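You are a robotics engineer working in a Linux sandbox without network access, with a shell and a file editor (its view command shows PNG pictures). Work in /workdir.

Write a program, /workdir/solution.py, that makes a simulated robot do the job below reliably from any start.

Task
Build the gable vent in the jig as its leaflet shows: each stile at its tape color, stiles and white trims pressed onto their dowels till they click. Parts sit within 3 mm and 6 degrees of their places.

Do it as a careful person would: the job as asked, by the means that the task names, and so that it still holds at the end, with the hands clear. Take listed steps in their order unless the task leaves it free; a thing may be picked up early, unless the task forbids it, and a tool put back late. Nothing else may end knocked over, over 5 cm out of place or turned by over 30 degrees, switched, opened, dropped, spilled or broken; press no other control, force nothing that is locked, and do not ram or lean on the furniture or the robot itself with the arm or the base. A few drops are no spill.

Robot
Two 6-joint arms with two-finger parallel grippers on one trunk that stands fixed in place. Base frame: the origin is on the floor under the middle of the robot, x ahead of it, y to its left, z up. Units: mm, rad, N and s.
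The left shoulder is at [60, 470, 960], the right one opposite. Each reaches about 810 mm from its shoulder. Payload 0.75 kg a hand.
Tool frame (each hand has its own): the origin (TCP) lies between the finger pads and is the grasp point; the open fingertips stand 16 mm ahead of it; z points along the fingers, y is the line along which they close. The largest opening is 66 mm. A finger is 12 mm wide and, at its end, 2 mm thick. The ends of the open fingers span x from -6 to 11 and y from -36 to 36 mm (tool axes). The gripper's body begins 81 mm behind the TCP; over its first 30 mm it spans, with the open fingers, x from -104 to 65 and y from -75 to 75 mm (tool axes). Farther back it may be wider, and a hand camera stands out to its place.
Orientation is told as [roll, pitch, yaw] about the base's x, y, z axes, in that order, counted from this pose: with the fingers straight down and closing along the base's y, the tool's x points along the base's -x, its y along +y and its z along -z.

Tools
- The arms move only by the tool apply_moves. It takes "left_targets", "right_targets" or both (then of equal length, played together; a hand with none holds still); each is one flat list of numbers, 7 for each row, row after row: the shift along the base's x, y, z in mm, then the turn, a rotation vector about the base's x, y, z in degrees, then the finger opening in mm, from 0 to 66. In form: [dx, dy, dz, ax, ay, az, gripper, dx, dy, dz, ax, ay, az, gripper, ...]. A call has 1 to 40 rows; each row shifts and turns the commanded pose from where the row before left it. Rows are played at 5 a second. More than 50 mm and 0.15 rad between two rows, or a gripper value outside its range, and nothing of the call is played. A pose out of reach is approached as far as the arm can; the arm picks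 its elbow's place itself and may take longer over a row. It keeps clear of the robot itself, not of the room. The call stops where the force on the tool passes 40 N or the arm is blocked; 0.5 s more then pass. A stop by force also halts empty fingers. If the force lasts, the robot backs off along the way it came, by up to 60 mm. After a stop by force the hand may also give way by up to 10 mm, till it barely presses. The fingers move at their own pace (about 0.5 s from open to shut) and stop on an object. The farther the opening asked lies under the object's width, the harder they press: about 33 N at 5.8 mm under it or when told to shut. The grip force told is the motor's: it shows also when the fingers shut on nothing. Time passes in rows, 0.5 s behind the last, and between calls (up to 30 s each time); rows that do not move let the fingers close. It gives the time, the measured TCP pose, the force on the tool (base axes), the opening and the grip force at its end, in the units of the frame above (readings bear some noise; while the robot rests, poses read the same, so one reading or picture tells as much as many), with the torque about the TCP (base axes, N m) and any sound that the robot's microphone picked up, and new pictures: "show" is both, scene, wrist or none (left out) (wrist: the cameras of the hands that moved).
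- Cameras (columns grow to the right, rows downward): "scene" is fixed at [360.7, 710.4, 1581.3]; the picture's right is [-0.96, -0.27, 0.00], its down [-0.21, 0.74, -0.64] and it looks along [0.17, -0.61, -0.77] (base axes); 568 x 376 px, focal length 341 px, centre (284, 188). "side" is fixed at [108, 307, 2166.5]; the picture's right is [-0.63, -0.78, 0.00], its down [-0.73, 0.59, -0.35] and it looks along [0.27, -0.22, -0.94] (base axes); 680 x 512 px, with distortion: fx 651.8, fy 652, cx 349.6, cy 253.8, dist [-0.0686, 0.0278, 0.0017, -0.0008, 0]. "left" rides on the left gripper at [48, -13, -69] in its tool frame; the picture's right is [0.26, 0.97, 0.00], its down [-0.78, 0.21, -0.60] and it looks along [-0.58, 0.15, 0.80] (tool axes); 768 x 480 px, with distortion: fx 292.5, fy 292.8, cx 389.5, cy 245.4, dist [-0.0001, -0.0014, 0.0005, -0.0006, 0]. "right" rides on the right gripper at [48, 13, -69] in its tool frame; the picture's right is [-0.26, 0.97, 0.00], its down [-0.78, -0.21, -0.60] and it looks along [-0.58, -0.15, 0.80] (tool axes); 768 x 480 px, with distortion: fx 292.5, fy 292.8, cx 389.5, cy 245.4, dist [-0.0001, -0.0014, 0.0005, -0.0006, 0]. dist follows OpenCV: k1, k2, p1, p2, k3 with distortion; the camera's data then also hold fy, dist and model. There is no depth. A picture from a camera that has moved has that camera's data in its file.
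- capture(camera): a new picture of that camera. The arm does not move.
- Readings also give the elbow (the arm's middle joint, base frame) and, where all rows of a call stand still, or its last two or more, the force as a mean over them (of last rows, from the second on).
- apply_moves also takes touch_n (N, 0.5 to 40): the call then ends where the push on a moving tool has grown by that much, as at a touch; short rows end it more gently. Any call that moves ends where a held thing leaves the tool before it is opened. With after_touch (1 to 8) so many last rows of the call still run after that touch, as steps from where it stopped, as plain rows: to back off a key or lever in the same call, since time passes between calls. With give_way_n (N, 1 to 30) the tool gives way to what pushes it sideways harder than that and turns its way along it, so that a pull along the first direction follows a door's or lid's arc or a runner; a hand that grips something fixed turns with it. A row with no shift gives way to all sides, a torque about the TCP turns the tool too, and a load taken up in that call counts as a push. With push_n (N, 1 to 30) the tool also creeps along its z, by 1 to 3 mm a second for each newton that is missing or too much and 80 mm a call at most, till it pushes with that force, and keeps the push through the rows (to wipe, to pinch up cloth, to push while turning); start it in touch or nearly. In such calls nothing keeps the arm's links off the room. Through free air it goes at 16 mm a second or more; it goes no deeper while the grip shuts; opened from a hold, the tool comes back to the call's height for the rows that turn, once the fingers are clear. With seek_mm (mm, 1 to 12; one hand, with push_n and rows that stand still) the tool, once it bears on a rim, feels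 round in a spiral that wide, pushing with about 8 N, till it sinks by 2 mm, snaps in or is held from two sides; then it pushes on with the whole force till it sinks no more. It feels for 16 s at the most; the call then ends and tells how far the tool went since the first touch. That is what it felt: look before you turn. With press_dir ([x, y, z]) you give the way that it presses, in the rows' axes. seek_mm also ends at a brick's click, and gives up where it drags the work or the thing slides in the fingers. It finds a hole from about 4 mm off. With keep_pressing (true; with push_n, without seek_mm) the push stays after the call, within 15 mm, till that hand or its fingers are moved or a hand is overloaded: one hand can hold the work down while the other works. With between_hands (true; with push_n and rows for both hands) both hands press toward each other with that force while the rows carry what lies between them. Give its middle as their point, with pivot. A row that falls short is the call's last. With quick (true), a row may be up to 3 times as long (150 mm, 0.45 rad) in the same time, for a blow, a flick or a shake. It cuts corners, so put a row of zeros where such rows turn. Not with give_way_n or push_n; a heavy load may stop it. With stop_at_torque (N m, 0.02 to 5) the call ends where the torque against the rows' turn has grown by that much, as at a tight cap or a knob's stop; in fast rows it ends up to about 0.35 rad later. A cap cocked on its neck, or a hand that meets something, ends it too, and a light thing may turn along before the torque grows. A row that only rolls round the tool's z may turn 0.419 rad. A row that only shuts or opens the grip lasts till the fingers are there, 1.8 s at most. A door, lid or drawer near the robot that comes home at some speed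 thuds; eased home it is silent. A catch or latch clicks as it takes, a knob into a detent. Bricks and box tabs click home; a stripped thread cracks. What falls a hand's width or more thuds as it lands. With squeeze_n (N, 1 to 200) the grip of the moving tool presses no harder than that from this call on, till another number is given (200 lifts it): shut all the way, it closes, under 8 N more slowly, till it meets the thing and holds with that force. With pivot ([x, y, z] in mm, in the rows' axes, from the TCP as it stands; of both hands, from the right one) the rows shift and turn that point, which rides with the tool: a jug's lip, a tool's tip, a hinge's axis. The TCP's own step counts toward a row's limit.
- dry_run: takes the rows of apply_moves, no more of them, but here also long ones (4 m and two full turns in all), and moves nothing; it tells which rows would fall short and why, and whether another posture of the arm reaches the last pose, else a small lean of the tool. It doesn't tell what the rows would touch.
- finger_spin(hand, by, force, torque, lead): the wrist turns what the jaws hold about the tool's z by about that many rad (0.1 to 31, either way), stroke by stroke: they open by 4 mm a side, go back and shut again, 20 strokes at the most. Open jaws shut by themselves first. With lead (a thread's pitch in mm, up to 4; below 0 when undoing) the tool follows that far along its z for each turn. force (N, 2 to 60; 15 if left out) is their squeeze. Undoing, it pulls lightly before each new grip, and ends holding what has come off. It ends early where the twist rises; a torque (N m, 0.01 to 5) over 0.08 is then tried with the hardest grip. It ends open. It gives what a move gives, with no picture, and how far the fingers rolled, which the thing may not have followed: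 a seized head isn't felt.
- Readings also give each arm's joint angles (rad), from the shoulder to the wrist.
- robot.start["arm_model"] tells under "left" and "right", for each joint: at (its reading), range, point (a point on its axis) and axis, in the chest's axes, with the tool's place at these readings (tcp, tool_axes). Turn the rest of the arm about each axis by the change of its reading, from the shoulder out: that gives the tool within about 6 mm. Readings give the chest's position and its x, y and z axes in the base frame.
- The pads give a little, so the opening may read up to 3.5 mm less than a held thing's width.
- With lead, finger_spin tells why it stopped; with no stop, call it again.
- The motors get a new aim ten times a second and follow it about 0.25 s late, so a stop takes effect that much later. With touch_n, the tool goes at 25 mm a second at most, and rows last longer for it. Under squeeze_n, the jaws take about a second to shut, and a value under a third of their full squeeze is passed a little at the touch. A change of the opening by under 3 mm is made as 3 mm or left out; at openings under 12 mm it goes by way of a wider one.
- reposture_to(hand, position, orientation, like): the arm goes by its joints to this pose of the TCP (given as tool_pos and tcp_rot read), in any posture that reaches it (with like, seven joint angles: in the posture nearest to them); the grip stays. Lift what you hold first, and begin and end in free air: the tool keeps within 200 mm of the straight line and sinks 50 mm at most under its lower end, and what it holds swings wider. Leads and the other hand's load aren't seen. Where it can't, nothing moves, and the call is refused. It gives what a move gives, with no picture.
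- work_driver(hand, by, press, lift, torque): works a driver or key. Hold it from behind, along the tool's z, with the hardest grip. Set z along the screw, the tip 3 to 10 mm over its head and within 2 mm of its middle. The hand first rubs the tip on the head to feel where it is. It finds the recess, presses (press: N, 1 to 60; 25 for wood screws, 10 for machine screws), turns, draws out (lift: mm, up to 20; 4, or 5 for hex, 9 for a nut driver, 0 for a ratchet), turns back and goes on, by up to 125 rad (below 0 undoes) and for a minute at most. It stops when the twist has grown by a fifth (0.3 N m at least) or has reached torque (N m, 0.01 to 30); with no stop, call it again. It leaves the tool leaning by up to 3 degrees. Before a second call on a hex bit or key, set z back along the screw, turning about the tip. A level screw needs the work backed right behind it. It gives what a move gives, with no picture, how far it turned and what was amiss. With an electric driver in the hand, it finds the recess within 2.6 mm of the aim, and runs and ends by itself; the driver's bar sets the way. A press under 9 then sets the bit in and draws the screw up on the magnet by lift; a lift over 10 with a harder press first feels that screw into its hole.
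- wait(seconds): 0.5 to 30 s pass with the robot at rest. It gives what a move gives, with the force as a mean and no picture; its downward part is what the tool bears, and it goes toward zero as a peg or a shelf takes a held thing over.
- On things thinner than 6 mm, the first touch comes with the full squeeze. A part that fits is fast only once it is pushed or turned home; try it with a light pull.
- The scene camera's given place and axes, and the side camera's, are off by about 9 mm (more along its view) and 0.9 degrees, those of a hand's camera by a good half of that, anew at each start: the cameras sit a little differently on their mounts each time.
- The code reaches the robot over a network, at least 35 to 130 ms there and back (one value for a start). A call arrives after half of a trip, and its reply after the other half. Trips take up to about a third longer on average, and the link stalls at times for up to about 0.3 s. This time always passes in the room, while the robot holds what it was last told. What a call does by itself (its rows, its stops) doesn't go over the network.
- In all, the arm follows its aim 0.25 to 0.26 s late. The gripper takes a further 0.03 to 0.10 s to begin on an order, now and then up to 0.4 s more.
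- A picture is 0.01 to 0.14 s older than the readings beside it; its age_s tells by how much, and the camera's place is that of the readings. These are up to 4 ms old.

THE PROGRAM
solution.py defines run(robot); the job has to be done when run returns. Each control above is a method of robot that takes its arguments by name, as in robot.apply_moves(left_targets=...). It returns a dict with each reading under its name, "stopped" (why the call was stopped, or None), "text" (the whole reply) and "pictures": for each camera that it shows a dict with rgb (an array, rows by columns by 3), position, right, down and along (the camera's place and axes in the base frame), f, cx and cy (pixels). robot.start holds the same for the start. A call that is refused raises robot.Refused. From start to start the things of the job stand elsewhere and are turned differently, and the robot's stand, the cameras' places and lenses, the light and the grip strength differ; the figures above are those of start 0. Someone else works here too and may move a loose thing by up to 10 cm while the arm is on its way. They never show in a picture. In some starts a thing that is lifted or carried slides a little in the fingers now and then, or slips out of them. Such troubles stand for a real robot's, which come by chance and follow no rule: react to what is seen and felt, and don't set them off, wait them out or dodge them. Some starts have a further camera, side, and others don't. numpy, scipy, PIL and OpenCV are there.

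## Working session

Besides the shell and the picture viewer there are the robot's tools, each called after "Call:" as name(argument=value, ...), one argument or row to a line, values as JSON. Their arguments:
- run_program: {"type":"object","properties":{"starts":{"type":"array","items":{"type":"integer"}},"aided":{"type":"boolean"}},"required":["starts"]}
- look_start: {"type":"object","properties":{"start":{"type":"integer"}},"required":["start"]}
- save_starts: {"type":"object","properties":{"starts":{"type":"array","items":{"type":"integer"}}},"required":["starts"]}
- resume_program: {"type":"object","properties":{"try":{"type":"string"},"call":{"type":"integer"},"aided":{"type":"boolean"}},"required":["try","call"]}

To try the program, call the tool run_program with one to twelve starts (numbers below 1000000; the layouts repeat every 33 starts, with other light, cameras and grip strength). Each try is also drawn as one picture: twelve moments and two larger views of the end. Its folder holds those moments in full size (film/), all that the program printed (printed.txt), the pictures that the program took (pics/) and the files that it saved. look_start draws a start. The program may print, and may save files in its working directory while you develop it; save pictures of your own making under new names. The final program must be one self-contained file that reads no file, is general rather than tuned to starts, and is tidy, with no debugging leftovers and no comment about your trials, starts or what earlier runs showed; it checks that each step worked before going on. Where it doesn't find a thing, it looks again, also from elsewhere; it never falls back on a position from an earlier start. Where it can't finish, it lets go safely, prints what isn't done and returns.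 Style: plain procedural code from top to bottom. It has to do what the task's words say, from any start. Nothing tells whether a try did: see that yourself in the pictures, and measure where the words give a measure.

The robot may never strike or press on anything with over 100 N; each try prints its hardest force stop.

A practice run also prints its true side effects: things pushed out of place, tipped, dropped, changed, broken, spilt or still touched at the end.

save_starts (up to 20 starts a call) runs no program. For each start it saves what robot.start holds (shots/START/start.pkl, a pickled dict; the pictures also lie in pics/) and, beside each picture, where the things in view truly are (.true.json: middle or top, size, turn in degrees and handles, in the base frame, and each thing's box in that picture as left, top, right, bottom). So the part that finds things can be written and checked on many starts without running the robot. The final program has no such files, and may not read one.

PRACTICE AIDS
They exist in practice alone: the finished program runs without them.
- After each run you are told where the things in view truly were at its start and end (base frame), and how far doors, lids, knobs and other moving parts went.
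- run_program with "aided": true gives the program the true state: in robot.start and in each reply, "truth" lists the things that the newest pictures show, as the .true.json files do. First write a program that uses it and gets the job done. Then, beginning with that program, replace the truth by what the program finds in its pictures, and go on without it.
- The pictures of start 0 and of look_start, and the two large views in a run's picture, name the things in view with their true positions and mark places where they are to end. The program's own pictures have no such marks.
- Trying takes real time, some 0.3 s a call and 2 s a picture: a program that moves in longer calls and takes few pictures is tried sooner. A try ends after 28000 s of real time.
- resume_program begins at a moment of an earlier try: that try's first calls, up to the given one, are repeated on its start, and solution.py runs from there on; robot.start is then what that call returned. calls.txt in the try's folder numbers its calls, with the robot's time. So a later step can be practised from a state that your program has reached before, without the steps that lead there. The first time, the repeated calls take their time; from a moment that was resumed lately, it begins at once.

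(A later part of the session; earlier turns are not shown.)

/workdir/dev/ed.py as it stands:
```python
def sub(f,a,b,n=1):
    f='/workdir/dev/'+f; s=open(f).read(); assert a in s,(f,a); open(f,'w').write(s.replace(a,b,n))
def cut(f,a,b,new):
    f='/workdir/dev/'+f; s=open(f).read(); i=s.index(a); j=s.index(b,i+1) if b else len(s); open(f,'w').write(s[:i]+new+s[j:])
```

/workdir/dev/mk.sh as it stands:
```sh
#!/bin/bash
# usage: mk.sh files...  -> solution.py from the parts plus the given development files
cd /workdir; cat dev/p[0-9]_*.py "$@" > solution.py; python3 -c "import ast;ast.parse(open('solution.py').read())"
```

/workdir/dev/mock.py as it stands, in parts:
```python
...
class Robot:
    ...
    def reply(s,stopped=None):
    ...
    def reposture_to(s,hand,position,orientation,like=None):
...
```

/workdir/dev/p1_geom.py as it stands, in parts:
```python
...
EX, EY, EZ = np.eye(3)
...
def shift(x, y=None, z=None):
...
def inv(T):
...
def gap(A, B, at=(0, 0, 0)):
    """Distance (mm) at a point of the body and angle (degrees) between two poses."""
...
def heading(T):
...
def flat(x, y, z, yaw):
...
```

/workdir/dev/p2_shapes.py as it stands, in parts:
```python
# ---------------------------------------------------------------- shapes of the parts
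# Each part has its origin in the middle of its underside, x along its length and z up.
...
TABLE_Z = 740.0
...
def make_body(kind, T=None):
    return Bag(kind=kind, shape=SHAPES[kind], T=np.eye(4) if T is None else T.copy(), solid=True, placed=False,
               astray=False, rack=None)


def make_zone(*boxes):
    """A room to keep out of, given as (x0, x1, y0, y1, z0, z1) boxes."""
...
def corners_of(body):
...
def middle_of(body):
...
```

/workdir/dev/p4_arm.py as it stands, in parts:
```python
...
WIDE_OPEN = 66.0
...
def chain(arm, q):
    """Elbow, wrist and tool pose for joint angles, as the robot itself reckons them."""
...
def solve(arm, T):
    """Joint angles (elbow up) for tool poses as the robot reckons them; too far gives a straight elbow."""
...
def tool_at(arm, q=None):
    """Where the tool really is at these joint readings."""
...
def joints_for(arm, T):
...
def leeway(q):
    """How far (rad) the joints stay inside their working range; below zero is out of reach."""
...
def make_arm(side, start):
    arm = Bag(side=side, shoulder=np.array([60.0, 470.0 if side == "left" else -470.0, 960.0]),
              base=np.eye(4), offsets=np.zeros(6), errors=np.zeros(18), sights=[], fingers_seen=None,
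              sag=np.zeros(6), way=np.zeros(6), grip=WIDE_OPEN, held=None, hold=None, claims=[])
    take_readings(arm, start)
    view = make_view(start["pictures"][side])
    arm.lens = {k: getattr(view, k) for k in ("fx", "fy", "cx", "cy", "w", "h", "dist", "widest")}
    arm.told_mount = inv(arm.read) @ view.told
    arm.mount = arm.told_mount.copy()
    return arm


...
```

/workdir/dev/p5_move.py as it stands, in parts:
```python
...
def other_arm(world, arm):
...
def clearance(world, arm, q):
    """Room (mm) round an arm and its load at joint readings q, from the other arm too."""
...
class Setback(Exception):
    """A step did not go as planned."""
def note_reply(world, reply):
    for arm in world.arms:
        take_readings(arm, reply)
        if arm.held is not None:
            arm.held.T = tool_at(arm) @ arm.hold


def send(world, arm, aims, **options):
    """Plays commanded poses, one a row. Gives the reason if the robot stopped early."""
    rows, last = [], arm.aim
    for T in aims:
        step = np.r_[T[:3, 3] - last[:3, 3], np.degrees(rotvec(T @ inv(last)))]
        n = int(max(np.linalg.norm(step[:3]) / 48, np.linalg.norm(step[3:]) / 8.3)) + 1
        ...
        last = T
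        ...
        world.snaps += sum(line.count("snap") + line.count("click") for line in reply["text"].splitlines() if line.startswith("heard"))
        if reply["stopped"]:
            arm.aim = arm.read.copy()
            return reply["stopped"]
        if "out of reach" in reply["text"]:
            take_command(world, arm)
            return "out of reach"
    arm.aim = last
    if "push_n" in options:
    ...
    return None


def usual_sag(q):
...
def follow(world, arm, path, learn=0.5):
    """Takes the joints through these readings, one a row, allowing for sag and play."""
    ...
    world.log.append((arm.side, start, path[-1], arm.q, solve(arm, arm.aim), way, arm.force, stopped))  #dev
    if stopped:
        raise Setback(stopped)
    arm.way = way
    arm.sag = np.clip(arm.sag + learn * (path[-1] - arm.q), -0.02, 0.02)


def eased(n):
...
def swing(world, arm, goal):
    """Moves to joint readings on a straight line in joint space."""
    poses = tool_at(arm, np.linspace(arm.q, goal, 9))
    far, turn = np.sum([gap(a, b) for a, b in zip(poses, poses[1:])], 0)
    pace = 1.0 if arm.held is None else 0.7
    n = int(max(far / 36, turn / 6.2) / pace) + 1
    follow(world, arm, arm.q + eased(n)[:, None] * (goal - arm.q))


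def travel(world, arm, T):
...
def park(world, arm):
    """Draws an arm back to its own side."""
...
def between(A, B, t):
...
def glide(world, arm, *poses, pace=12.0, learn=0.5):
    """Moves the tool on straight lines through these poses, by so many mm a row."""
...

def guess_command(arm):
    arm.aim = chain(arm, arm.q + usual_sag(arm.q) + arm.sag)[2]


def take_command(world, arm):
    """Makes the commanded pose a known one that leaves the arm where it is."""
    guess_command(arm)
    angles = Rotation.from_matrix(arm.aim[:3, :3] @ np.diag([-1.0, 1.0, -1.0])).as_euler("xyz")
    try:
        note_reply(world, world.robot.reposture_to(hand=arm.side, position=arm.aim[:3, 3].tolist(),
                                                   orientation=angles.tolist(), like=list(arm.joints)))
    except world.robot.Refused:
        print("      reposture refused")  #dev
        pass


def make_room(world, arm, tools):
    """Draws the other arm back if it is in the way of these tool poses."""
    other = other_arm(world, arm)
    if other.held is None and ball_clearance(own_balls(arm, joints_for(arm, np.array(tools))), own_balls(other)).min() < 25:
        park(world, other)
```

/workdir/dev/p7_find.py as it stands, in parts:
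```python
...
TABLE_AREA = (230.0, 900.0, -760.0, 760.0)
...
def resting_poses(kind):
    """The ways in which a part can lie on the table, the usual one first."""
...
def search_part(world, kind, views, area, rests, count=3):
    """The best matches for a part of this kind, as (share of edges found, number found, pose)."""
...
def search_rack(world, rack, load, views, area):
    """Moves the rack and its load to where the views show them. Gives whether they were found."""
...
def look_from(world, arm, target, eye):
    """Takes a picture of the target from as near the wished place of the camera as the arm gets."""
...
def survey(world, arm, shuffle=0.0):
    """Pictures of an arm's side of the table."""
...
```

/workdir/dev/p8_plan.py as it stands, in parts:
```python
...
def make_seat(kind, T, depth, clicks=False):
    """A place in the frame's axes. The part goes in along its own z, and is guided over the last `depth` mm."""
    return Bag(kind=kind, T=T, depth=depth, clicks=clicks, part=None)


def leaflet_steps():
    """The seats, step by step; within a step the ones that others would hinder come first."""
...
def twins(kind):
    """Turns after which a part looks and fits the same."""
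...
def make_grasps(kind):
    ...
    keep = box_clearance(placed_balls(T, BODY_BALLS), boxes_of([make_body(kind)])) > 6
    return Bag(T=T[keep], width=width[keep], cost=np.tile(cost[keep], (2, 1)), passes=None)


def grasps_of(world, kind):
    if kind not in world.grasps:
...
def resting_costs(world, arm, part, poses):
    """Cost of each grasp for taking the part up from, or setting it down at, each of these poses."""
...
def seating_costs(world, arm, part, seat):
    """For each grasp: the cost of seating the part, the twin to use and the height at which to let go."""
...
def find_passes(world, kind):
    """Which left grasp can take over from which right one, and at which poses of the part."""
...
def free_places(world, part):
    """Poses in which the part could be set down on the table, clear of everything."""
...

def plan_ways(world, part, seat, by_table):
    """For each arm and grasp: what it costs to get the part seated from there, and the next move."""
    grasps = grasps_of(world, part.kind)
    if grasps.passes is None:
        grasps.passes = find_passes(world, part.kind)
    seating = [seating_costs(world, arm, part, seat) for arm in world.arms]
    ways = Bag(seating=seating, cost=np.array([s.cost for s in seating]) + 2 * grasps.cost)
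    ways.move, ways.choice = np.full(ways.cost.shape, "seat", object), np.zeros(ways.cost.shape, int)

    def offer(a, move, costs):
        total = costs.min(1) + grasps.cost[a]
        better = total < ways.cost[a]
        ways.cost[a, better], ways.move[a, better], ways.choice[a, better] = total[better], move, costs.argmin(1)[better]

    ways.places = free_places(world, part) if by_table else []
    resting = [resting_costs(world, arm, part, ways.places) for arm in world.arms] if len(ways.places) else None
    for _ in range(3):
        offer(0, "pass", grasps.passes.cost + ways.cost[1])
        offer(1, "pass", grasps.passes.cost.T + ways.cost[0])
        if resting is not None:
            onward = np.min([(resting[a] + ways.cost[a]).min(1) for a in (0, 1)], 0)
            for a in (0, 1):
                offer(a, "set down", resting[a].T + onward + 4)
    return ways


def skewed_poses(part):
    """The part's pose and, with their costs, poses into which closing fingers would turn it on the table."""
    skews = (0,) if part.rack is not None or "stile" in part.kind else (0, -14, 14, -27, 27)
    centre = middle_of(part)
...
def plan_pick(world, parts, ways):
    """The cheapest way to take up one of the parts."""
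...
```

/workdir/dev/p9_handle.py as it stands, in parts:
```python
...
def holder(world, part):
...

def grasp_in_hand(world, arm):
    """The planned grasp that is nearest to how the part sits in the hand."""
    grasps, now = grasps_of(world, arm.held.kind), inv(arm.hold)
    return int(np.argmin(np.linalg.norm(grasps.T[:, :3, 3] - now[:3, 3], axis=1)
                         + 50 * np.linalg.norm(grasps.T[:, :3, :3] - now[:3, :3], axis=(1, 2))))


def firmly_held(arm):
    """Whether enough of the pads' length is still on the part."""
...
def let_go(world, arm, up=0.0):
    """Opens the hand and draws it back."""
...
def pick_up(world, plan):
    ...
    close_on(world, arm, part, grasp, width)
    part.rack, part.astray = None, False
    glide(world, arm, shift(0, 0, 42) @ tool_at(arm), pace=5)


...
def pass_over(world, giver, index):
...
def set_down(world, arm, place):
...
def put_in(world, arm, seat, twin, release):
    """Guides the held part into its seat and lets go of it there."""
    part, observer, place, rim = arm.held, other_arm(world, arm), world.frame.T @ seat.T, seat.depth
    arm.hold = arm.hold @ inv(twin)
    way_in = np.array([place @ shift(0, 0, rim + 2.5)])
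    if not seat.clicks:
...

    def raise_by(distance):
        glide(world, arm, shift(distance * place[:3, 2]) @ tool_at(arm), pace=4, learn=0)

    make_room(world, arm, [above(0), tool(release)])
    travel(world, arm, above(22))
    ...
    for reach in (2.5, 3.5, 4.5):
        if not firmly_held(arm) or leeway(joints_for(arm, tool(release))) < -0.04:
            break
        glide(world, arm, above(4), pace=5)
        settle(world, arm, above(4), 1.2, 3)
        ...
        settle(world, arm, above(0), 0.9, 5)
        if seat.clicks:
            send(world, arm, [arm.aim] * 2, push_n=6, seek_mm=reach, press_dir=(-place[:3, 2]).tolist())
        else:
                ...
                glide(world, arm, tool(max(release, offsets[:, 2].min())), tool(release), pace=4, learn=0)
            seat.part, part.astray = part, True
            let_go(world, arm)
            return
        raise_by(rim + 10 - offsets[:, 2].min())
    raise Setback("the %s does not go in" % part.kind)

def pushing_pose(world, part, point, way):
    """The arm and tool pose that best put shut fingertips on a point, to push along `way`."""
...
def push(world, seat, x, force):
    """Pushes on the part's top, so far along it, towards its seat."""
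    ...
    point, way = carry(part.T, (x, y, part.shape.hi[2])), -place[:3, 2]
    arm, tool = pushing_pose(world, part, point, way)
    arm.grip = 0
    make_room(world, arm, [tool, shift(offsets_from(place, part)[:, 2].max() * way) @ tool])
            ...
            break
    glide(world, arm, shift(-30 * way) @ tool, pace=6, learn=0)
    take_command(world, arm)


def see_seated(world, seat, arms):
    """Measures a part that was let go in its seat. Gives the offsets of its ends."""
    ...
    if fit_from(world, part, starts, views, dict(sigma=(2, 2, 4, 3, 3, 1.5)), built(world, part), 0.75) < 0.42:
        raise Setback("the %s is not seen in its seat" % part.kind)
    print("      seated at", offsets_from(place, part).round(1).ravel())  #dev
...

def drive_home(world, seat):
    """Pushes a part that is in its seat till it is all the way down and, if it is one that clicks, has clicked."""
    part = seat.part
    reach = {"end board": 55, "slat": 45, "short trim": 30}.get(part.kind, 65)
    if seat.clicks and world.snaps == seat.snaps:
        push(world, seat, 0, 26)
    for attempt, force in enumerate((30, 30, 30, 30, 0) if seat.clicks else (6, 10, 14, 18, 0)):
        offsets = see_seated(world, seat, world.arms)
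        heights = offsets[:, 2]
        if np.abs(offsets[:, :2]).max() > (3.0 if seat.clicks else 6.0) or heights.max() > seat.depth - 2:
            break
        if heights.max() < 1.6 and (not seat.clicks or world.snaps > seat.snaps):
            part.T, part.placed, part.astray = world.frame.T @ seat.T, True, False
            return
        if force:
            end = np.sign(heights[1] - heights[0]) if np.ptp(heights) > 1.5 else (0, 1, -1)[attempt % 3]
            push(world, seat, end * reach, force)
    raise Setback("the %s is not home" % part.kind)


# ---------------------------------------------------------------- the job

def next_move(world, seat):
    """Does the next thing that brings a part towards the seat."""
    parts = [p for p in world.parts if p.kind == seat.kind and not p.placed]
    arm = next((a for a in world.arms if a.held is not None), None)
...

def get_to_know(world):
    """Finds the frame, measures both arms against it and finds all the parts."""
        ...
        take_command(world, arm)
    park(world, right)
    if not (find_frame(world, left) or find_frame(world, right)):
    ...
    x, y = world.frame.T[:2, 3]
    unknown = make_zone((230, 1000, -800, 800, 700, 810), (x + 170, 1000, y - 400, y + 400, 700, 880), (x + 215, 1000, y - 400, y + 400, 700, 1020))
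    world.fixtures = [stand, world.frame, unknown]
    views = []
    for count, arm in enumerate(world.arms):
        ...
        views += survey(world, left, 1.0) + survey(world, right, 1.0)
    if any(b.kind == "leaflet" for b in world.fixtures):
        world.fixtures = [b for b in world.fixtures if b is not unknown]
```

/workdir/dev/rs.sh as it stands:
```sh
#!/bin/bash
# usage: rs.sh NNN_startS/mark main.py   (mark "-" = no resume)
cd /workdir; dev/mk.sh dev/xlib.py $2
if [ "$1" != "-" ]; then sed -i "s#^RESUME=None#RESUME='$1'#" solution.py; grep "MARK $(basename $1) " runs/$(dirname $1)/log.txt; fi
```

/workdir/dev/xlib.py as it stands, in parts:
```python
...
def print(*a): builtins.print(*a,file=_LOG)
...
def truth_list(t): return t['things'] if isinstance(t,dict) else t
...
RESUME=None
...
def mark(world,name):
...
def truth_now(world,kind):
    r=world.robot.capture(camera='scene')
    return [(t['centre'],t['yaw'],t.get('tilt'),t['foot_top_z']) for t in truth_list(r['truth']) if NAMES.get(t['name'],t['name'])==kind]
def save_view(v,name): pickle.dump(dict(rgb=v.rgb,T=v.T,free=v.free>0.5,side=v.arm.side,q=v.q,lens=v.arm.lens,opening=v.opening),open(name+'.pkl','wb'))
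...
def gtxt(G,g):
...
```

View /workdir/tmp/m.jpg

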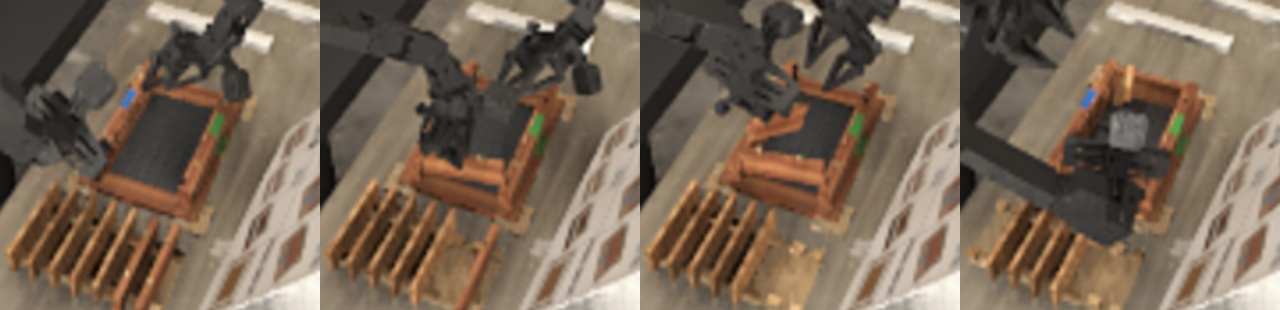

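```bash
cd /workdir
python3 - <<'E'
exec(open('dev/ed.py').read())
sub('p4_arm.py','held=None, hold=None, claims=[])','held=None, hold=None, width=0.0, claims=[], unsure=True)')
cut('p5_move.py','def guess_command','def make_room','''def guess_command(arm):
    arm.aim = chain(arm, arm.q + usual_sag(arm.q) + arm.sag)[2]
    arm.unsure = True


def take_command(world, arm):
    """Makes the commanded pose a known one that leaves the arm where it is."""
    arm.sag = np.zeros(6)
    guess_command(arm)
    angles = Rotation.from_matrix(arm.aim[:3, :3] @ np.diag([-1.0, 1.0, -1.0])).as_euler("xyz")
    try:
        note_reply(world, world.robot.reposture_to(hand=arm.side, position=arm.aim[:3, 3].tolist(),
                                                   orientation=angles.tolist(), like=list(arm.joints)))
    except world.robot.Refused:
        print("      reposture refused")  #dev
        return
    arm.unsure = False


''')
sub('p5_move.py','''        if reply["stopped"]:
            arm.aim = arm.read.copy()
            return reply["stopped"]
        if "out of reach" in reply["text"]:
            take_command(world, arm)
            return "out of reach"
''','''        if reply["stopped"]:
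            arm.aim = arm.read.copy()
            return reply["stopped"]
        if "out of reach" in reply["text"]:
            guess_command(arm)
            return "out of reach"
''')
sub('p5_move.py','''    if stopped:
        raise Setback(stopped)
    arm.way = way
''','''    for hand in world.arms:
        if hand.held is not None and hand.opening < hand.width - 4.2:
            part, hand.held = hand.held, None
            part.astray = True
            raise Setback("the %s has slipped out of the %s hand" % (part.kind, hand.side))
    if stopped:
        raise Setback(stopped)
    arm.way = way
''')
sub('p5_move.py','''    poses = tool_at(arm, np.linspace(arm.q, goal, 9))
''','''    if arm.unsure:
        take_command(world, arm)
    poses = tool_at(arm, np.linspace(arm.q, goal, 9))
''')
sub('p5_move.py','''    follow(world, arm, arm.q + eased(n)[:, None] * (goal - arm.q))
''','''    follow(world, arm, arm.q + eased(n)[:, None] * (goal - arm.q))
    arm.unsure |= gap(tool_at(arm), poses[-1])[0] > 9
''')
sub('p9_handle.py','''    glide(world, arm, shift(-30 * way) @ tool, pace=6, learn=0)
    take_command(world, arm)
''','''    glide(world, arm, shift(-30 * way) @ tool, pace=6, learn=0)
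''')
# planner: separate seat / regrasp options
cut('p8_plan.py','def plan_ways','def skewed_poses','''def plan_ways(world, part, seat, by_table):
    """For each arm and grasp: what it costs to get the part seated from there, directly or after a change of grasp."""
    grasps = grasps_of(world, part.kind)
    if grasps.passes is None:
        grasps.passes = find_passes(world, part.kind)
    seating, holding = [seating_costs(world, arm, part, seat) for arm in world.arms], grasps.cost + grasps.penalty
    ways = Bag(seating=seating, direct=np.array([s.cost for s in seating]) + 2 * holding, regrasp=np.full(holding.shape, np.inf),
               move=np.full(holding.shape, "", object), choice=np.zeros(holding.shape, int))
    ways.cost = ways.direct.copy()

    def offer(a, move, costs):
        total = costs.min(1) + holding[a]
        better = total < ways.regrasp[a]
        ways.regrasp[a, better], ways.move[a, better], ways.choice[a, better] = total[better], move, costs.argmin(1)[better]
        ways.cost[a] = np.minimum(ways.direct[a], ways.regrasp[a])

    ways.places = free_places(world, part) if by_table else []
    resting = [resting_costs(world, arm, part, ways.places) for arm in world.arms] if len(ways.places) else None
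    for _ in range(3):
        offer(0, "pass", grasps.passes.cost + ways.cost[1])
        offer(1, "pass", grasps.passes.cost.T + ways.cost[0])
        if resting is not None:
            onward = np.min([(resting[a] + ways.cost[a]).min(1) for a in (0, 1)], 0)
            for a in (0, 1):
                offer(a, "set down", resting[a].T + onward + 4)
    return ways


''')
sub('p8_plan.py','cost=np.tile(cost[keep], (2, 1)), passes=None)','cost=cost[keep], penalty=np.zeros((2, keep.sum())), passes=None)')
sub('p8_plan.py','''def grasps_of(''','''def grasp_distances(grasps, T):
    return (np.linalg.norm(grasps.T[:, :3, 3] - T[:3, 3], axis=1)
            + 50 * np.linalg.norm(grasps.T[:, :3, :3] - T[:3, :3], axis=(1, 2)))


def grasps_of(''')
cut('p9_handle.py','def grasp_in_hand','def firmly_held','''def grasp_in_hand(world, arm):
    """The planned grasp that is nearest to how the part sits in the hand."""
    return int(np.argmin(grasp_distances(grasps_of(world, arm.held.kind), inv(arm.hold))))


''')
sub('p2_shapes.py','astray=False, rack=None)','astray=False, rack=None, way_out=42 * EZ)')
sub('p9_handle.py','''    part.rack, part.astray = None, False
    glide(world, arm, shift(0, 0, 42) @ tool_at(arm), pace=5)
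''','''    way_out, part.way_out, part.rack, part.astray = part.way_out, 42 * EZ, None, False
    glide(world, arm, shift(way_out) @ tool_at(arm), pace=5)
''')
sub('p8_plan.py','''    skews = (0,) if part.rack is not None or "stile" in part.kind else (0, -14, 14, -27, 27)''','''    free = part.rack is None and "stile" not in part.kind and corners_of(part)[:, 2].max() < TABLE_Z + 24
    skews = (0, -14, 14, -27, 27) if free else (0,)''')
cut('p9_handle.py','# ---------------------------------------------------------------- the job','def get_to_know','''# ---------------------------------------------------------------- after a setback

def back_off(world, arm):
    """Takes a hand that is close to something away from it."""
    here = tool_at(arm)
    ways = [shift(0, 0, up) @ here @ shift(0, 0, -back) for up, back in ((0, 50), (25, 35), (50, 0))]
    if arm.held is not None:
        ways = [shift(arm.held.way_out) @ here] + ways * (arm.held.way_out[2] == 42)
        arm.held.way_out = 42 * EZ
    if clearance(world, arm, arm.q) < 12:
        paths = joints_for(arm, np.array([between(here, T, (0.15, 0.3, 0.6, 1)) for T in ways]))
        room = np.minimum(clearance(world, arm, paths), 15).sum(1) + 100 * np.minimum(leeway(paths).min(1), 0)
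        glide(world, arm, ways[np.argmax(room)], pace=5, learn=0)
    arm.unsure = True


def look_round(world, spot):
    """Pictures of a spot on the table from several sides."""
    arm = world.arms[int(spot[1] < world.frame.T[1, 3])]
    side, target = 1 if arm.side == "left" else -1, np.r_[spot[:2], TABLE_Z + 20]
    park(world, other_arm(world, arm))
    arm.grip = WIDE_OPEN
    return [look_from(world, arm, target, target + (x, side * y, 330)) for x, y in ((-20, 10), (-150, -50), (-60, 150), (-40, -130))]


def search_again(world, part, views, area):
    """Moves a part, or its whole rack, to where the views show it. Gives whether they do."""
    if part.rack is not None:
        rest = [p for p in world.parts if p.rack is part.rack]
        if search_rack(world, part.rack, rest + [part], views, area):
            return True
        if len(rest) > 1:
            search_rack(world, part.rack, rest, views, area)
    matches = search_part(world, part.kind, views, area, resting_poses(part.kind))
    if matches:
        part.T, part.rack, part.way_out = matches[0][2], None, 42 * EZ
    return bool(matches)


def find_again(world, part):
    """Looks for a part that has gone astray: near where it was, then all over the table."""
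    spot = middle_of(part)
    x, y = world.frame.T[:2, 3]
    caution = make_zone((230, 1000, -800, 800, 700, 805), (x - 110, x + 110, y - 160, y + 160, 700, 850))
    world.parts = [p for p in world.parts if p is not part]
    world.fixtures.append(caution)
    try:
        views = look_round(world, spot)
        found = search_again(world, part, views, np.repeat(spot[:2], 2) + (-170, 170, -170, 170))
        for shuffle in (0.0, 1.0):
            if not found:
                views += sum((survey(world, arm, shuffle) for arm in world.arms if arm.held is None), [])
                found = search_again(world, part, views, TABLE_AREA)
        part.astray = not found
        print("   again", part.kind, found, middle_of(part), heading(part.T))  #dev
    finally:
        world.parts.append(part)
        world.fixtures = [b for b in world.fixtures if b is not caution]


def recover(world, seat):
    """Brings the hands clear, makes the grasp that failed dearer and looks for what has gone astray."""
    grasps = grasps_of(world, seat.kind)
    for arm, index in world.trying:
        grasps.penalty[world.arms.index(arm), grasp_distances(grasps, grasps.T[index]) < 25] += 1.0
    world.trying = []
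    for arm in world.arms:
        arm.claims = []
    for arm in sorted(world.arms, key=lambda a: a.held is not None):
        back_off(world, arm)
    for part in list(world.parts):
        if part.astray and part is not seat.part and holder(world, part) is None:
            find_again(world, part)


# ---------------------------------------------------------------- the job

def next_move(world, seat):
    """Does the next thing that brings a part towards the seat."""
    if seat.part is not None:
        return drive_home(world, seat)
    parts = [p for p in world.parts if p.kind == seat.kind and not p.placed and not p.astray]
    arm = next((a for a in world.arms if a.held is not None), None)
    if arm is None and not parts:
        raise Setback("no %s is found" % seat.kind)
    for by_table in (False, True):
        ways = plan_ways(world, arm.held if arm else parts[0], seat, by_table)
        if arm is None:
            plan = plan_pick(world, parts, ways)
        else:
            at = world.arms.index(arm), grasp_in_hand(world, arm)
            direct = ways.direct[at] + 20 * (not firmly_held(arm))
            plan = Bag(cost=min(direct, ways.regrasp[at]), arm=arm, grasp=at[1])
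        if plan.cost < 11:
            break
    if not np.isfinite(plan.cost):
        raise Setback("no way found for the %s" % seat.kind)
    print("  plan", seat.kind, plan.arm.side, gtxt(grasps_of(world, seat.kind), plan.grasp), round(plan.cost, 1), "pick" if arm is None else "seat" if direct <= ways.regrasp[at] else ways.move[at], world.robot.n)  #dev
    world.trying = [(plan.arm, plan.grasp)]
    if arm is None:
        pick_up(world, plan)
    elif direct <= ways.regrasp[at]:
        seating = ways.seating[at[0]]
        put_in(world, arm, seat, twins(seat.kind)[seating.twin[at[1]]], seating.height[at[1]])
    elif ways.move[at] == "pass":
        world.trying = [(other_arm(world, arm), ways.choice[at])]
        pass_over(world, arm, ways.choice[at])
    else:
        set_down(world, arm, ways.places[ways.choice[at]])


def fill(world, seat):
    """Gets a part into the seat, whatever goes wrong on the way. Gives whether that worked."""
    grasps_of(world, seat.kind).penalty[:] = 0
    troubled, setbacks = False, 0
    for _ in range(60):
        if seat.part is not None and seat.part.placed:
            return True
        try:
            if troubled:
                recover(world, seat)
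                troubled = False
            next_move(world, seat)
        except Setback as trouble:
            print("%s: %s" % (seat.kind, trouble))
            print("SETBACK", world.robot.n, world.n, truth_now(world, seat.kind))  #dev
            troubled, setbacks = True, setbacks + 1
            if setbacks > MOST_SETBACKS:
                break
    return False


''')
sub('p9_handle.py','''# ---------------------------------------------------------------- the job
''','''# ---------------------------------------------------------------- the job

MOST_SETBACKS = 5

''')
sub('p9_handle.py','''    for arm in world.arms:
        take_command(world, arm)
    park(world, right)''','''    park(world, right)''')
sub('p9_handle.py','''    arm.hold = arm.hold @ inv(twin)
    way_in''','''    arm.hold, seat.snaps = arm.hold @ inv(twin), world.snaps
    way_in''')
sub('p9_handle.py','''    def raise_by(distance):
        glide(world, arm, shift(distance * place[:3, 2]) @ tool_at(arm), pace=4, learn=0)

''','')
sub('p9_handle.py','''        if not firmly_held(arm) or leeway(joints_for(arm, tool(release))) < -0.04:
            break
''','''        if leeway(joints_for(arm, tool(release))) < -0.04 or (not firmly_held(arm) and seat.tries < 3):
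            break
''')
sub('p9_handle.py','''        if seat.clicks:
            send(''','''        part.way_out = (rim + 10 - (0 if seat.clicks else rim - 30)) * place[:3, 2]
        if seat.clicks:
            send(''')
sub('p9_handle.py','''            seat.part, part.astray = part, True
            let_go(world, arm)
            return
        raise_by(rim + 10 - offsets[:, 2].min())
''','''            seat.part, part.way_out, arm.claims = part, (rim + 10) * place[:3, 2], []
            let_go(world, arm)
            return
        glide(world, arm, shift((rim + 10 - offsets[:, 2].min()) * place[:3, 2]) @ tool_at(arm), pace=4, learn=0)
        part.way_out = 42 * EZ
''')
sub('p9_handle.py','''    arm.hold, seat.snaps = arm.hold @ inv(twin), world.snaps
''','''    arm.hold, seat.snaps, seat.tries = arm.hold @ inv(twin), world.snaps, seat.tries + 1
''')
sub('p8_plan.py','clicks=clicks, part=None)','clicks=clicks, part=None, tries=0, snaps=0, pushes=0)')
sub('p9_handle.py','''        raise Setback("the %s is not seen in its seat" % part.kind)''','''        seat.part, part.T, part.placed, part.astray = None, last, False, True
        raise Setback("the %s is not seen in its seat" % part.kind)''')
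cut('p9_handle.py','def drive_home','# ------','''def drive_home(world, seat):
    """Pushes a part that is in its seat till it is all the way down and, if it is one that clicks, has clicked."""
    part = seat.part
    reach = {"end board": 55, "slat": 45, "short trim": 30}.get(part.kind, 65)
    if seat.clicks and world.snaps == seat.snaps and not seat.pushes:
        push(world, seat, 0, 26)
    for attempt, force in enumerate((30, 30, 30, 30, 0) if seat.clicks else (6, 10, 14, 18, 0)):
        offsets = see_seated(world, seat, world.arms)
        heights = offsets[:, 2]
        if np.abs(offsets[:, :2]).max() > (3.0 if seat.clicks else 6.0) or heights.max() > seat.depth - 2:
            break
        if heights.max() < 1.6 and (not seat.clicks or world.snaps > seat.snaps):
            part.T, part.placed = world.frame.T @ seat.T, True
            return
        if force:
            end = np.sign(heights[1] - heights[0]) if np.ptp(heights) > 1.5 else (0, 1, -1)[seat.pushes % 3]
            push(world, seat, end * reach, force)
    seat.part, seat.pushes, part.placed = None, 0, False
    raise Setback("the %s is not home" % part.kind)


''')
sub('p9_handle.py','''    arm, tool = pushing_pose(world, part, point, way)
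''','''    seat.pushes += 1
    arm, tool = pushing_pose(world, part, point, way)
''')
E
cat > dev/x6.py <<'E'
def main(world):
    if not RESUME:
        world.frame=make_body('frame',flat(500,0,740,-90)); world.parts=[]; world.grasps={}; world.steps=leaflet_steps(); world.trying=[]
        get_to_know(world); mark(world,'known')
    for k,seat in enumerate([s for st in world.steps for s in st]):
        if not fill(world,seat): builtins.print('GAVE UP',k,seat.kind); return
        mark(world,f'seat{k}')
    for arm in world.arms: park(world,arm)
    builtins.print('DONE')
E
grep -n "truth" dev/mock.py | head; dev/rs.sh - dev/x6.py; (time python3 dev/mock.py 7 a) 2>&1 | tail -8; grep -v " fit \| search \| spot \| sight \| rack \[" tmp/mock7/log.txt | grep "plan\|MARK\|SETB\|rror" | tail -40
```

```text
37:        s.start['truth']=layout(start%33) if aided else None
38:    def truth(s): return [dict(name=t.name,centre=list(t.T[:3,3].round(0)),yaw=heading(t.T),foot_top_z=[t.T[2,3],0]) for t in s.things]
70:    def capture(s,camera): s.calls+=1; return dict(pictures={camera:s.picture(camera)} if camera in s.arms else {},truth=s.truth(),stopped=None,text='')
EXCEPTION
mock done: calls 105 pics 41 sim 178 cpu 28

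real	0m28.777s
user	0m28.743s
sys	0m0.781s
MARK known 59
  plan green stile left w22x2a20 0.8 pick 59
  plan green stile left w22x2a20 0.8 seat 68
SETBACK 106 84 [([np.float64(511.0), np.float64(32.0), np.float64(771.0)], np.float64(-89.60790725725361), None, [np.float64(771.3148722855515), 0])]
TypeError: can't multiply sequence by non-int of type 'numpy.bool'
```

```bash
cd /workdir; sed -n 38,125p dev/mock.py | cut -c1-220
```

```text
    def truth(s): return [dict(name=t.name,centre=list(t.T[:3,3].round(0)),yaw=heading(t.T),foot_top_z=[t.T[2,3],0]) for t in s.things]
    def reply(s,stopped=None):
        r=dict(stopped=stopped,text='heard: snap' if any(a.opening<1 for a in s.arms.values()) else '',time=s.t,pictures={})
        for h,a in s.arms.items():
            T=chain(a,a.q)[2]; m=-1 if h=='left' else 1
            r.update({h+'_tool_pos':list(T[:3,3]),h+'_tcp_rot':list(Rotation.from_matrix(T[:3,:3]@np.diag([-1.,1,-1])).as_euler('xyz')),h+'_joint angles':list(np.insert(a.q*[m,1,1,m,1,m],2,0)),h+'_opening':a.opening,h+'_
        return r
    def picture(s,h):
        a=s.arms[h]; C=tool_at(a)@a.mount; L=s.lens[h]; f,cx,cy=L['f'],L['cx'],L['cy']; fy=L.get('fy',f); s.pics+=1
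        img=np.full((480,768,3),110,np.float32); Z=np.zeros((480,768),np.float32); Ci=inv(C); fx=s.frame.T[0,3]
        items=[(t.T,t.P) for t in s.things]+[(np.eye(4),polys([(box(fx-150,1200,-750,800,700,740),9)]))]
        for b in s.arms.values(): items.append((tool_at(b),polys([(finger_corners(b.opening,k,-50 if b is a else -81),DARK) for k in(-1,1)]+([] if b is a else [(box(-30,30,-75,75,-125,-81),DARK),(box(-104,60,-22,22,-140,
        for T,P in items:
            M=Ci@T
            for V,n,st in P:
                W=V@M[:3,:3].T+M[:3,3]; nn=M[:3,:3]@n; d=nn@W[0]
                if d>=-1e-6 or W[:,2].max()<6: continue
                if W[:,2].min()<5:
                    O=[]
                    for p,q in zip(W,np.roll(W,-1,0)):
                        if p[2]>=5: O.append(p)
                        if (p[2]>=5)!=(q[2]>=5): O.append(p+(q-p)*(5-p[2])/(q[2]-p[2]))
                    W=np.array(O)
                px=W[:,:2]/W[:,2:]*(f,fy)+(cx,cy); lo=np.maximum(np.floor(px.min(0)),0).astype(int); hi=np.minimum(np.ceil(px.max(0))+1,(768,480)).astype(int)
                if (hi<=lo).any(): continue
                u,v=np.arange(lo[0],hi[0],dtype=np.float32)[None],np.arange(lo[1],hi[1],dtype=np.float32)[:,None]; m=True; c=px.mean(0)
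                for p,q in zip(px,np.roll(px,-1,0)):
                    e=q-p; sg=np.sign(e[0]*(c[1]-p[1])-e[1]*(c[0]-p[0])); m=m&(sg*(e[0]*(v-p[1])-e[1]*(u-p[0]))>=0)
                iz=((u-cx)/f*nn[0]+(v-cy)/fy*nn[1]+nn[2])/d; sl=(slice(lo[1],hi[1]),slice(lo[0],hi[0])); m=m&(iz>Z[sl]); Z[sl][m]=iz[m]
                nw=T[:3,:3]@n; img[sl][m]=np.array(COL[st])*(0.72+0.25*nw[2]+0.08*nw[0]+0.05*nw[1])
        img=np.clip(cv2.GaussianBlur(img,(0,0),0.7)+s.rng.normal(0,1.5,(480,768,1)),0,255).astype(np.uint8); told=chain(a,a.q)[2]@a.told_mount
        return dict(rgb=img,position=told[:3,3],right=told[:3,0],down=told[:3,1],along=told[:3,2],f=f,fy=fy,cx=cx,cy=cy,dist=L.get('dist',np.zeros(5))*np.zeros(5))
    def capture(s,camera): s.calls+=1; return dict(pictures={camera:s.picture(camera)} if camera in s.arms else {},truth=s.truth(),stopped=None,text='')
    def dry_run(s,**k): return dict(text='every row is in reach',stopped=None)
    def wait(s,seconds): s.t+=seconds; return s.reply()
    def reposture_to(s,hand,position,orientation,like=None):
        a=s.arms[hand]; a.aim=pose(Rotation.from_euler('xyz',orientation).as_matrix()@np.diag([-1.,1,-1]),position); return s.reply()
    def apply_moves(s,left_targets=None,right_targets=None,**o):
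        s.calls+=1
        for h,rows in(('left',left_targets),('right',right_targets)):
            if rows is None: continue
            a=s.arms[h]; rows=np.array(rows,float).reshape(-1,7); s.t+=0.5+0.2*len(rows)
            if len(rows)>40 or np.linalg.norm(rows[:,:3],axis=1).max()>50 or np.linalg.norm(rows[:,3:6],axis=1).max()>8.59 or not np.isfinite(rows).all(): raise Refused('rows')
            for r in rows: a.aim=nudged(a.aim,np.r_[r[:3],np.radians(r[3:6])],a.aim[:3,3])
            if np.abs(rows[:,:6]).max()>1e-6:
                c=solve(a,a.aim); c=c-usual_sag(c)+s.rng.normal(0,0.0012,6); a.q=np.clip(a.q,c-1.05*PLAY,c+1.05*PLAY)
                if abs(a.q[3])>3.05 or abs(a.q[5])>3.05 or a.q[1]>1.23: print('MOCK joint limit',a.q)
            g=rows[-1,6]; T=tool_at(a)
            if a.held is not None: a.held.T=T@a.hold
            if a.held is not None and g>a.opening+0.5:
                t=a.held; a.held=None; a.squeeze=0
                if all(b.held is not t for b in s.arms.values()): s.drop(t)
            if a.held is None:
                pad=np.array([(x,y,z) for x in(-4,0,4) for z in(2,8,14) for y in np.arange(-a.opening/2,a.opening/2,0.25)]).reshape(-1,3); hit=None
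                for t in s.things:
                    if g<a.opening and len(pad) and t.kind not in('frame','rack','leaflet'):
                        m=inside(t.shape.planes,carry(inv(t.T)@T,pad))
                        if m.any() and np.ptp(pad[m,1])>g: hit=t,pad[m,1].min(),pad[m,1].max()
                if hit: t,lo,hi=hit; a.held=t; a.opening=hi-lo-0.5; a.hold=shift(0,-(lo+hi)/2,0)@inv(T)@t.T; t.T=T@a.hold; a.squeeze=33
                else: a.opening=g
        return s.reply()
    def drop(s,t):
        if 'seats' in s.prog:
            for kind,T in s.prog['seats']():
                for flip in (np.eye(4),spin(EZ,180),shift(0,0,49)@spin(EX,180),shift(0,0,49)@spin(EY,180)):
                    W=s.frame.T@T@flip; D=inv(s.frame.T@T)@t.T@inv(flip)
                    if kind==t.kind and np.abs(D[:2,3]).max()<4 and -8<D[2,3]<45 and gap(D,np.eye(4))[1]<8: t.T=W; print('MOCK seated',kind,D[:3,3].round(1),round(gap(D,np.eye(4))[1],1)); return
        k=np.argmax(np.abs(t.T[2,:3])); up=t.T[:3,k]*np.sign(t.T[2,k]); ax=np.cross(up,EZ); t.T=nudged(t.T,np.r_[0,0,0,unit(ax)*np.arccos(min(1,up[2]))],t.T[:3,3])
        low=carry(t.T,box(*np.column_stack([t.shape.lo,t.shape.hi]).ravel()))[:,2].min(); t.T[2,3]+=740-low; print('MOCK put down',t.kind,t.T[:3,3].round(0),'fell',round(low-740,1))
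if __name__=='__main__':
    start=int(sys.argv[1]); d=f'/workdir/tmp/mock{start}'; os.system(f'rm -rf {d}'); os.makedirs(d); os.chdir(d); t=time.time()
    r=Robot(start,len(sys.argv)>2); r.prog=runpy.run_path('/workdir/solution.py'); r.prog['run'](r)
    print('mock done: calls',r.calls,'pics',r.pics,'sim',round(r.t),'cpu',round(time.time()-t))
```

```bash
cd /workdir; python3 - <<'E'
exec(open('dev/ed.py').read())
sub('mock.py','''            for r in rows: a.aim=''','''            if 'seek_mm' in o:
                d=np.array(o['press_dir']); z=a.held.T[2,3]; goal=753.2 if 'stile' in a.held.kind else 797.2
                a.q=solve(a,shift(d*(z-goal))@chain(a,a.q)[2]); a.aim=chain(a,a.q)[2]; a.held.T=tool_at(a)@a.hold; return s.reply('it sank')
            for r in rows: a.aim=''')
sub('p9_handle.py','''        ways = [shift(arm.held.way_out) @ here] + ways * (arm.held.way_out[2] == 42)
        arm.held.way_out = 42 * EZ
''','''        ways = ways if arm.held.way_out is None else [shift(arm.held.way_out) @ here]
        arm.held.way_out = None
''')
sub('p2_shapes.py','way_out=42 * EZ)','way_out=None)')
sub('p9_handle.py','''    way_out, part.way_out, part.rack, part.astray = part.way_out, 42 * EZ, None, False
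    glide(world, arm, shift(way_out) @ tool_at(arm), pace=5)
''','''    part.rack, part.astray = None, False
    glide(world, arm, shift(42 * EZ if part.way_out is None else part.way_out) @ tool_at(arm), pace=5)
    part.way_out = None
''')
sub('p9_handle.py','part.way_out = 42 * EZ','part.way_out = None')
sub('p9_handle.py','matches[0][2], None, 42 * EZ','matches[0][2], None, None')
sub('p9_handle.py','part.way_out = (rim + 10 - (0 if seat.clicks else rim - 30)) * place[:3, 2]','part.way_out = 32 * place[:3, 2]')
sub('xlib.py',"return [(t['centre'],t['yaw'],t.get('tilt'),t['foot_top_z']) for t in truth_list(r['truth']) if","return [(np.round(t['centre']).tolist(),round(t['yaw']),np.round(t['foot_top_z']).tolist()) for t in truth_list(r.get('truth') or []) if")
E
dev/rs.sh - dev/x6.py; (python3 dev/mock.py 7 a & python3 dev/mock.py 2 a; wait) 2>&1 | tail -8; for n in 7 2; do grep "SETB\|rror\|: the\|: no" tmp/mock$n/log.txt | tail; done
```

```text
GAVE UP 0 green stile
mock done: calls 120 pics 55 sim 182 cpu 36
MOCK seated green stile [ 0.  -0.4  1.2] 0.1
MOCK seated blue stile [-0.1  0.6  1.2] 0.1
MOCK seated end board [-2.9 -4.  -2.4] 1.8
MOCK seated end board [0.5 0.4 2.7] 0.2
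GAVE UP 4 slat
mock done: calls 468 pics 159 sim 658 cpu 67
slat: the slat does not go in
SETBACK 322 149 [([434.0, 4.0, 846.0], -180, [846.0, 0.0]), ([345.0, -236.0, 746.0], -91, [746.0, 0.0]), ([379.0, -237.0, 746.0], -91, [746.0, 0.0]), ([413.0, -237.0, 746.0], -91, [746.0, 0.0]), ([447.0, -238.0, 746.0], -91, [746.0, 0.0])]
slat: the slat does not go in
SETBACK 362 163 [([433.0, 4.0, 845.0], -180, [845.0, 0.0]), ([345.0, -236.0, 746.0], -91, [746.0, 0.0]), ([379.0, -237.0, 746.0], -91, [746.0, 0.0]), ([413.0, -237.0, 746.0], -91, [746.0, 0.0]), ([447.0, -238.0, 746.0], -91, [746.0, 0.0])]
slat: the slat does not go in
SETBACK 403 177 [([433.0, 5.0, 845.0], -180, [845.0, 0.0]), ([345.0, -236.0, 746.0], -91, [746.0, 0.0]), ([379.0, -237.0, 746.0], -91, [746.0, 0.0]), ([413.0, -237.0, 746.0], -91, [746.0, 0.0]), ([447.0, -238.0, 746.0], -91, [746.0, 0.0])]
slat: the slat does not go in
SETBACK 440 191 [([435.0, 3.0, 849.0], -179, [849.0, 0.0]), ([345.0, -236.0, 746.0], -91, [746.0, 0.0]), ([379.0, -237.0, 746.0], -91, [746.0, 0.0]), ([413.0, -237.0, 746.0], -91, [746.0, 0.0]), ([447.0, -238.0, 746.0], -91, [746.0, 0.0])]
slat: the slat does not go in
SETBACK 477 205 [([432.0, 2.0, 849.0], 180, [849.0, 0.0]), ([345.0, -236.0, 746.0], -91, [746.0, 0.0]), ([379.0, -237.0, 746.0], -91, [746.0, 0.0]), ([413.0, -237.0, 746.0], -91, [746.0, 0.0]), ([447.0, -238.0, 746.0], -91, [746.0, 0.0])]
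green stile: no way found for the green stile
SETBACK 117 73 [([441.0, 293.0, 740.0], 0, [740.0, 0.0])]
green stile: no way found for the green stile
SETBACK 118 73 [([441.0, 293.0, 740.0], 0, [740.0, 0.0])]
green stile: no way found for the green stile
SETBACK 119 73 [([441.0, 293.0, 740.0], 0, [740.0, 0.0])]
green stile: no way found for the green stile
SETBACK 120 73 [([441.0, 293.0, 740.0], 0, [740.0, 0.0])]
green stile: no way found for the green stile
SETBACK 121 73 [([441.0, 293.0, 740.0], 0, [740.0, 0.0])]
```

```bash
cd /workdir; python3 - <<'E'
exec(open('dev/ed.py').read())
cut('p9_handle.py','    unknown = make_zone((230','    views = []','''    behind = make_zone((x + 170, 1000, y - 400, y + 400, 700, 880), (x + 215, 1000, y - 400, y + 400, 700, 1020))
    over_table = make_zone((230, 1000, -800, 800, 700, 810))
    world.fixtures = [stand, world.frame, behind, over_table]
''')
cut('p9_handle.py','    if any(b.kind == "leaflet"',None,'''    leaflet_seen = any(b.kind == "leaflet" for b in world.fixtures)
    world.fixtures = [b for b in world.fixtures if b is not over_table and not (leaflet_seen and b is behind)]
''')
E
dev/rs.sh - dev/x6.py
```

```text
(no output)
```

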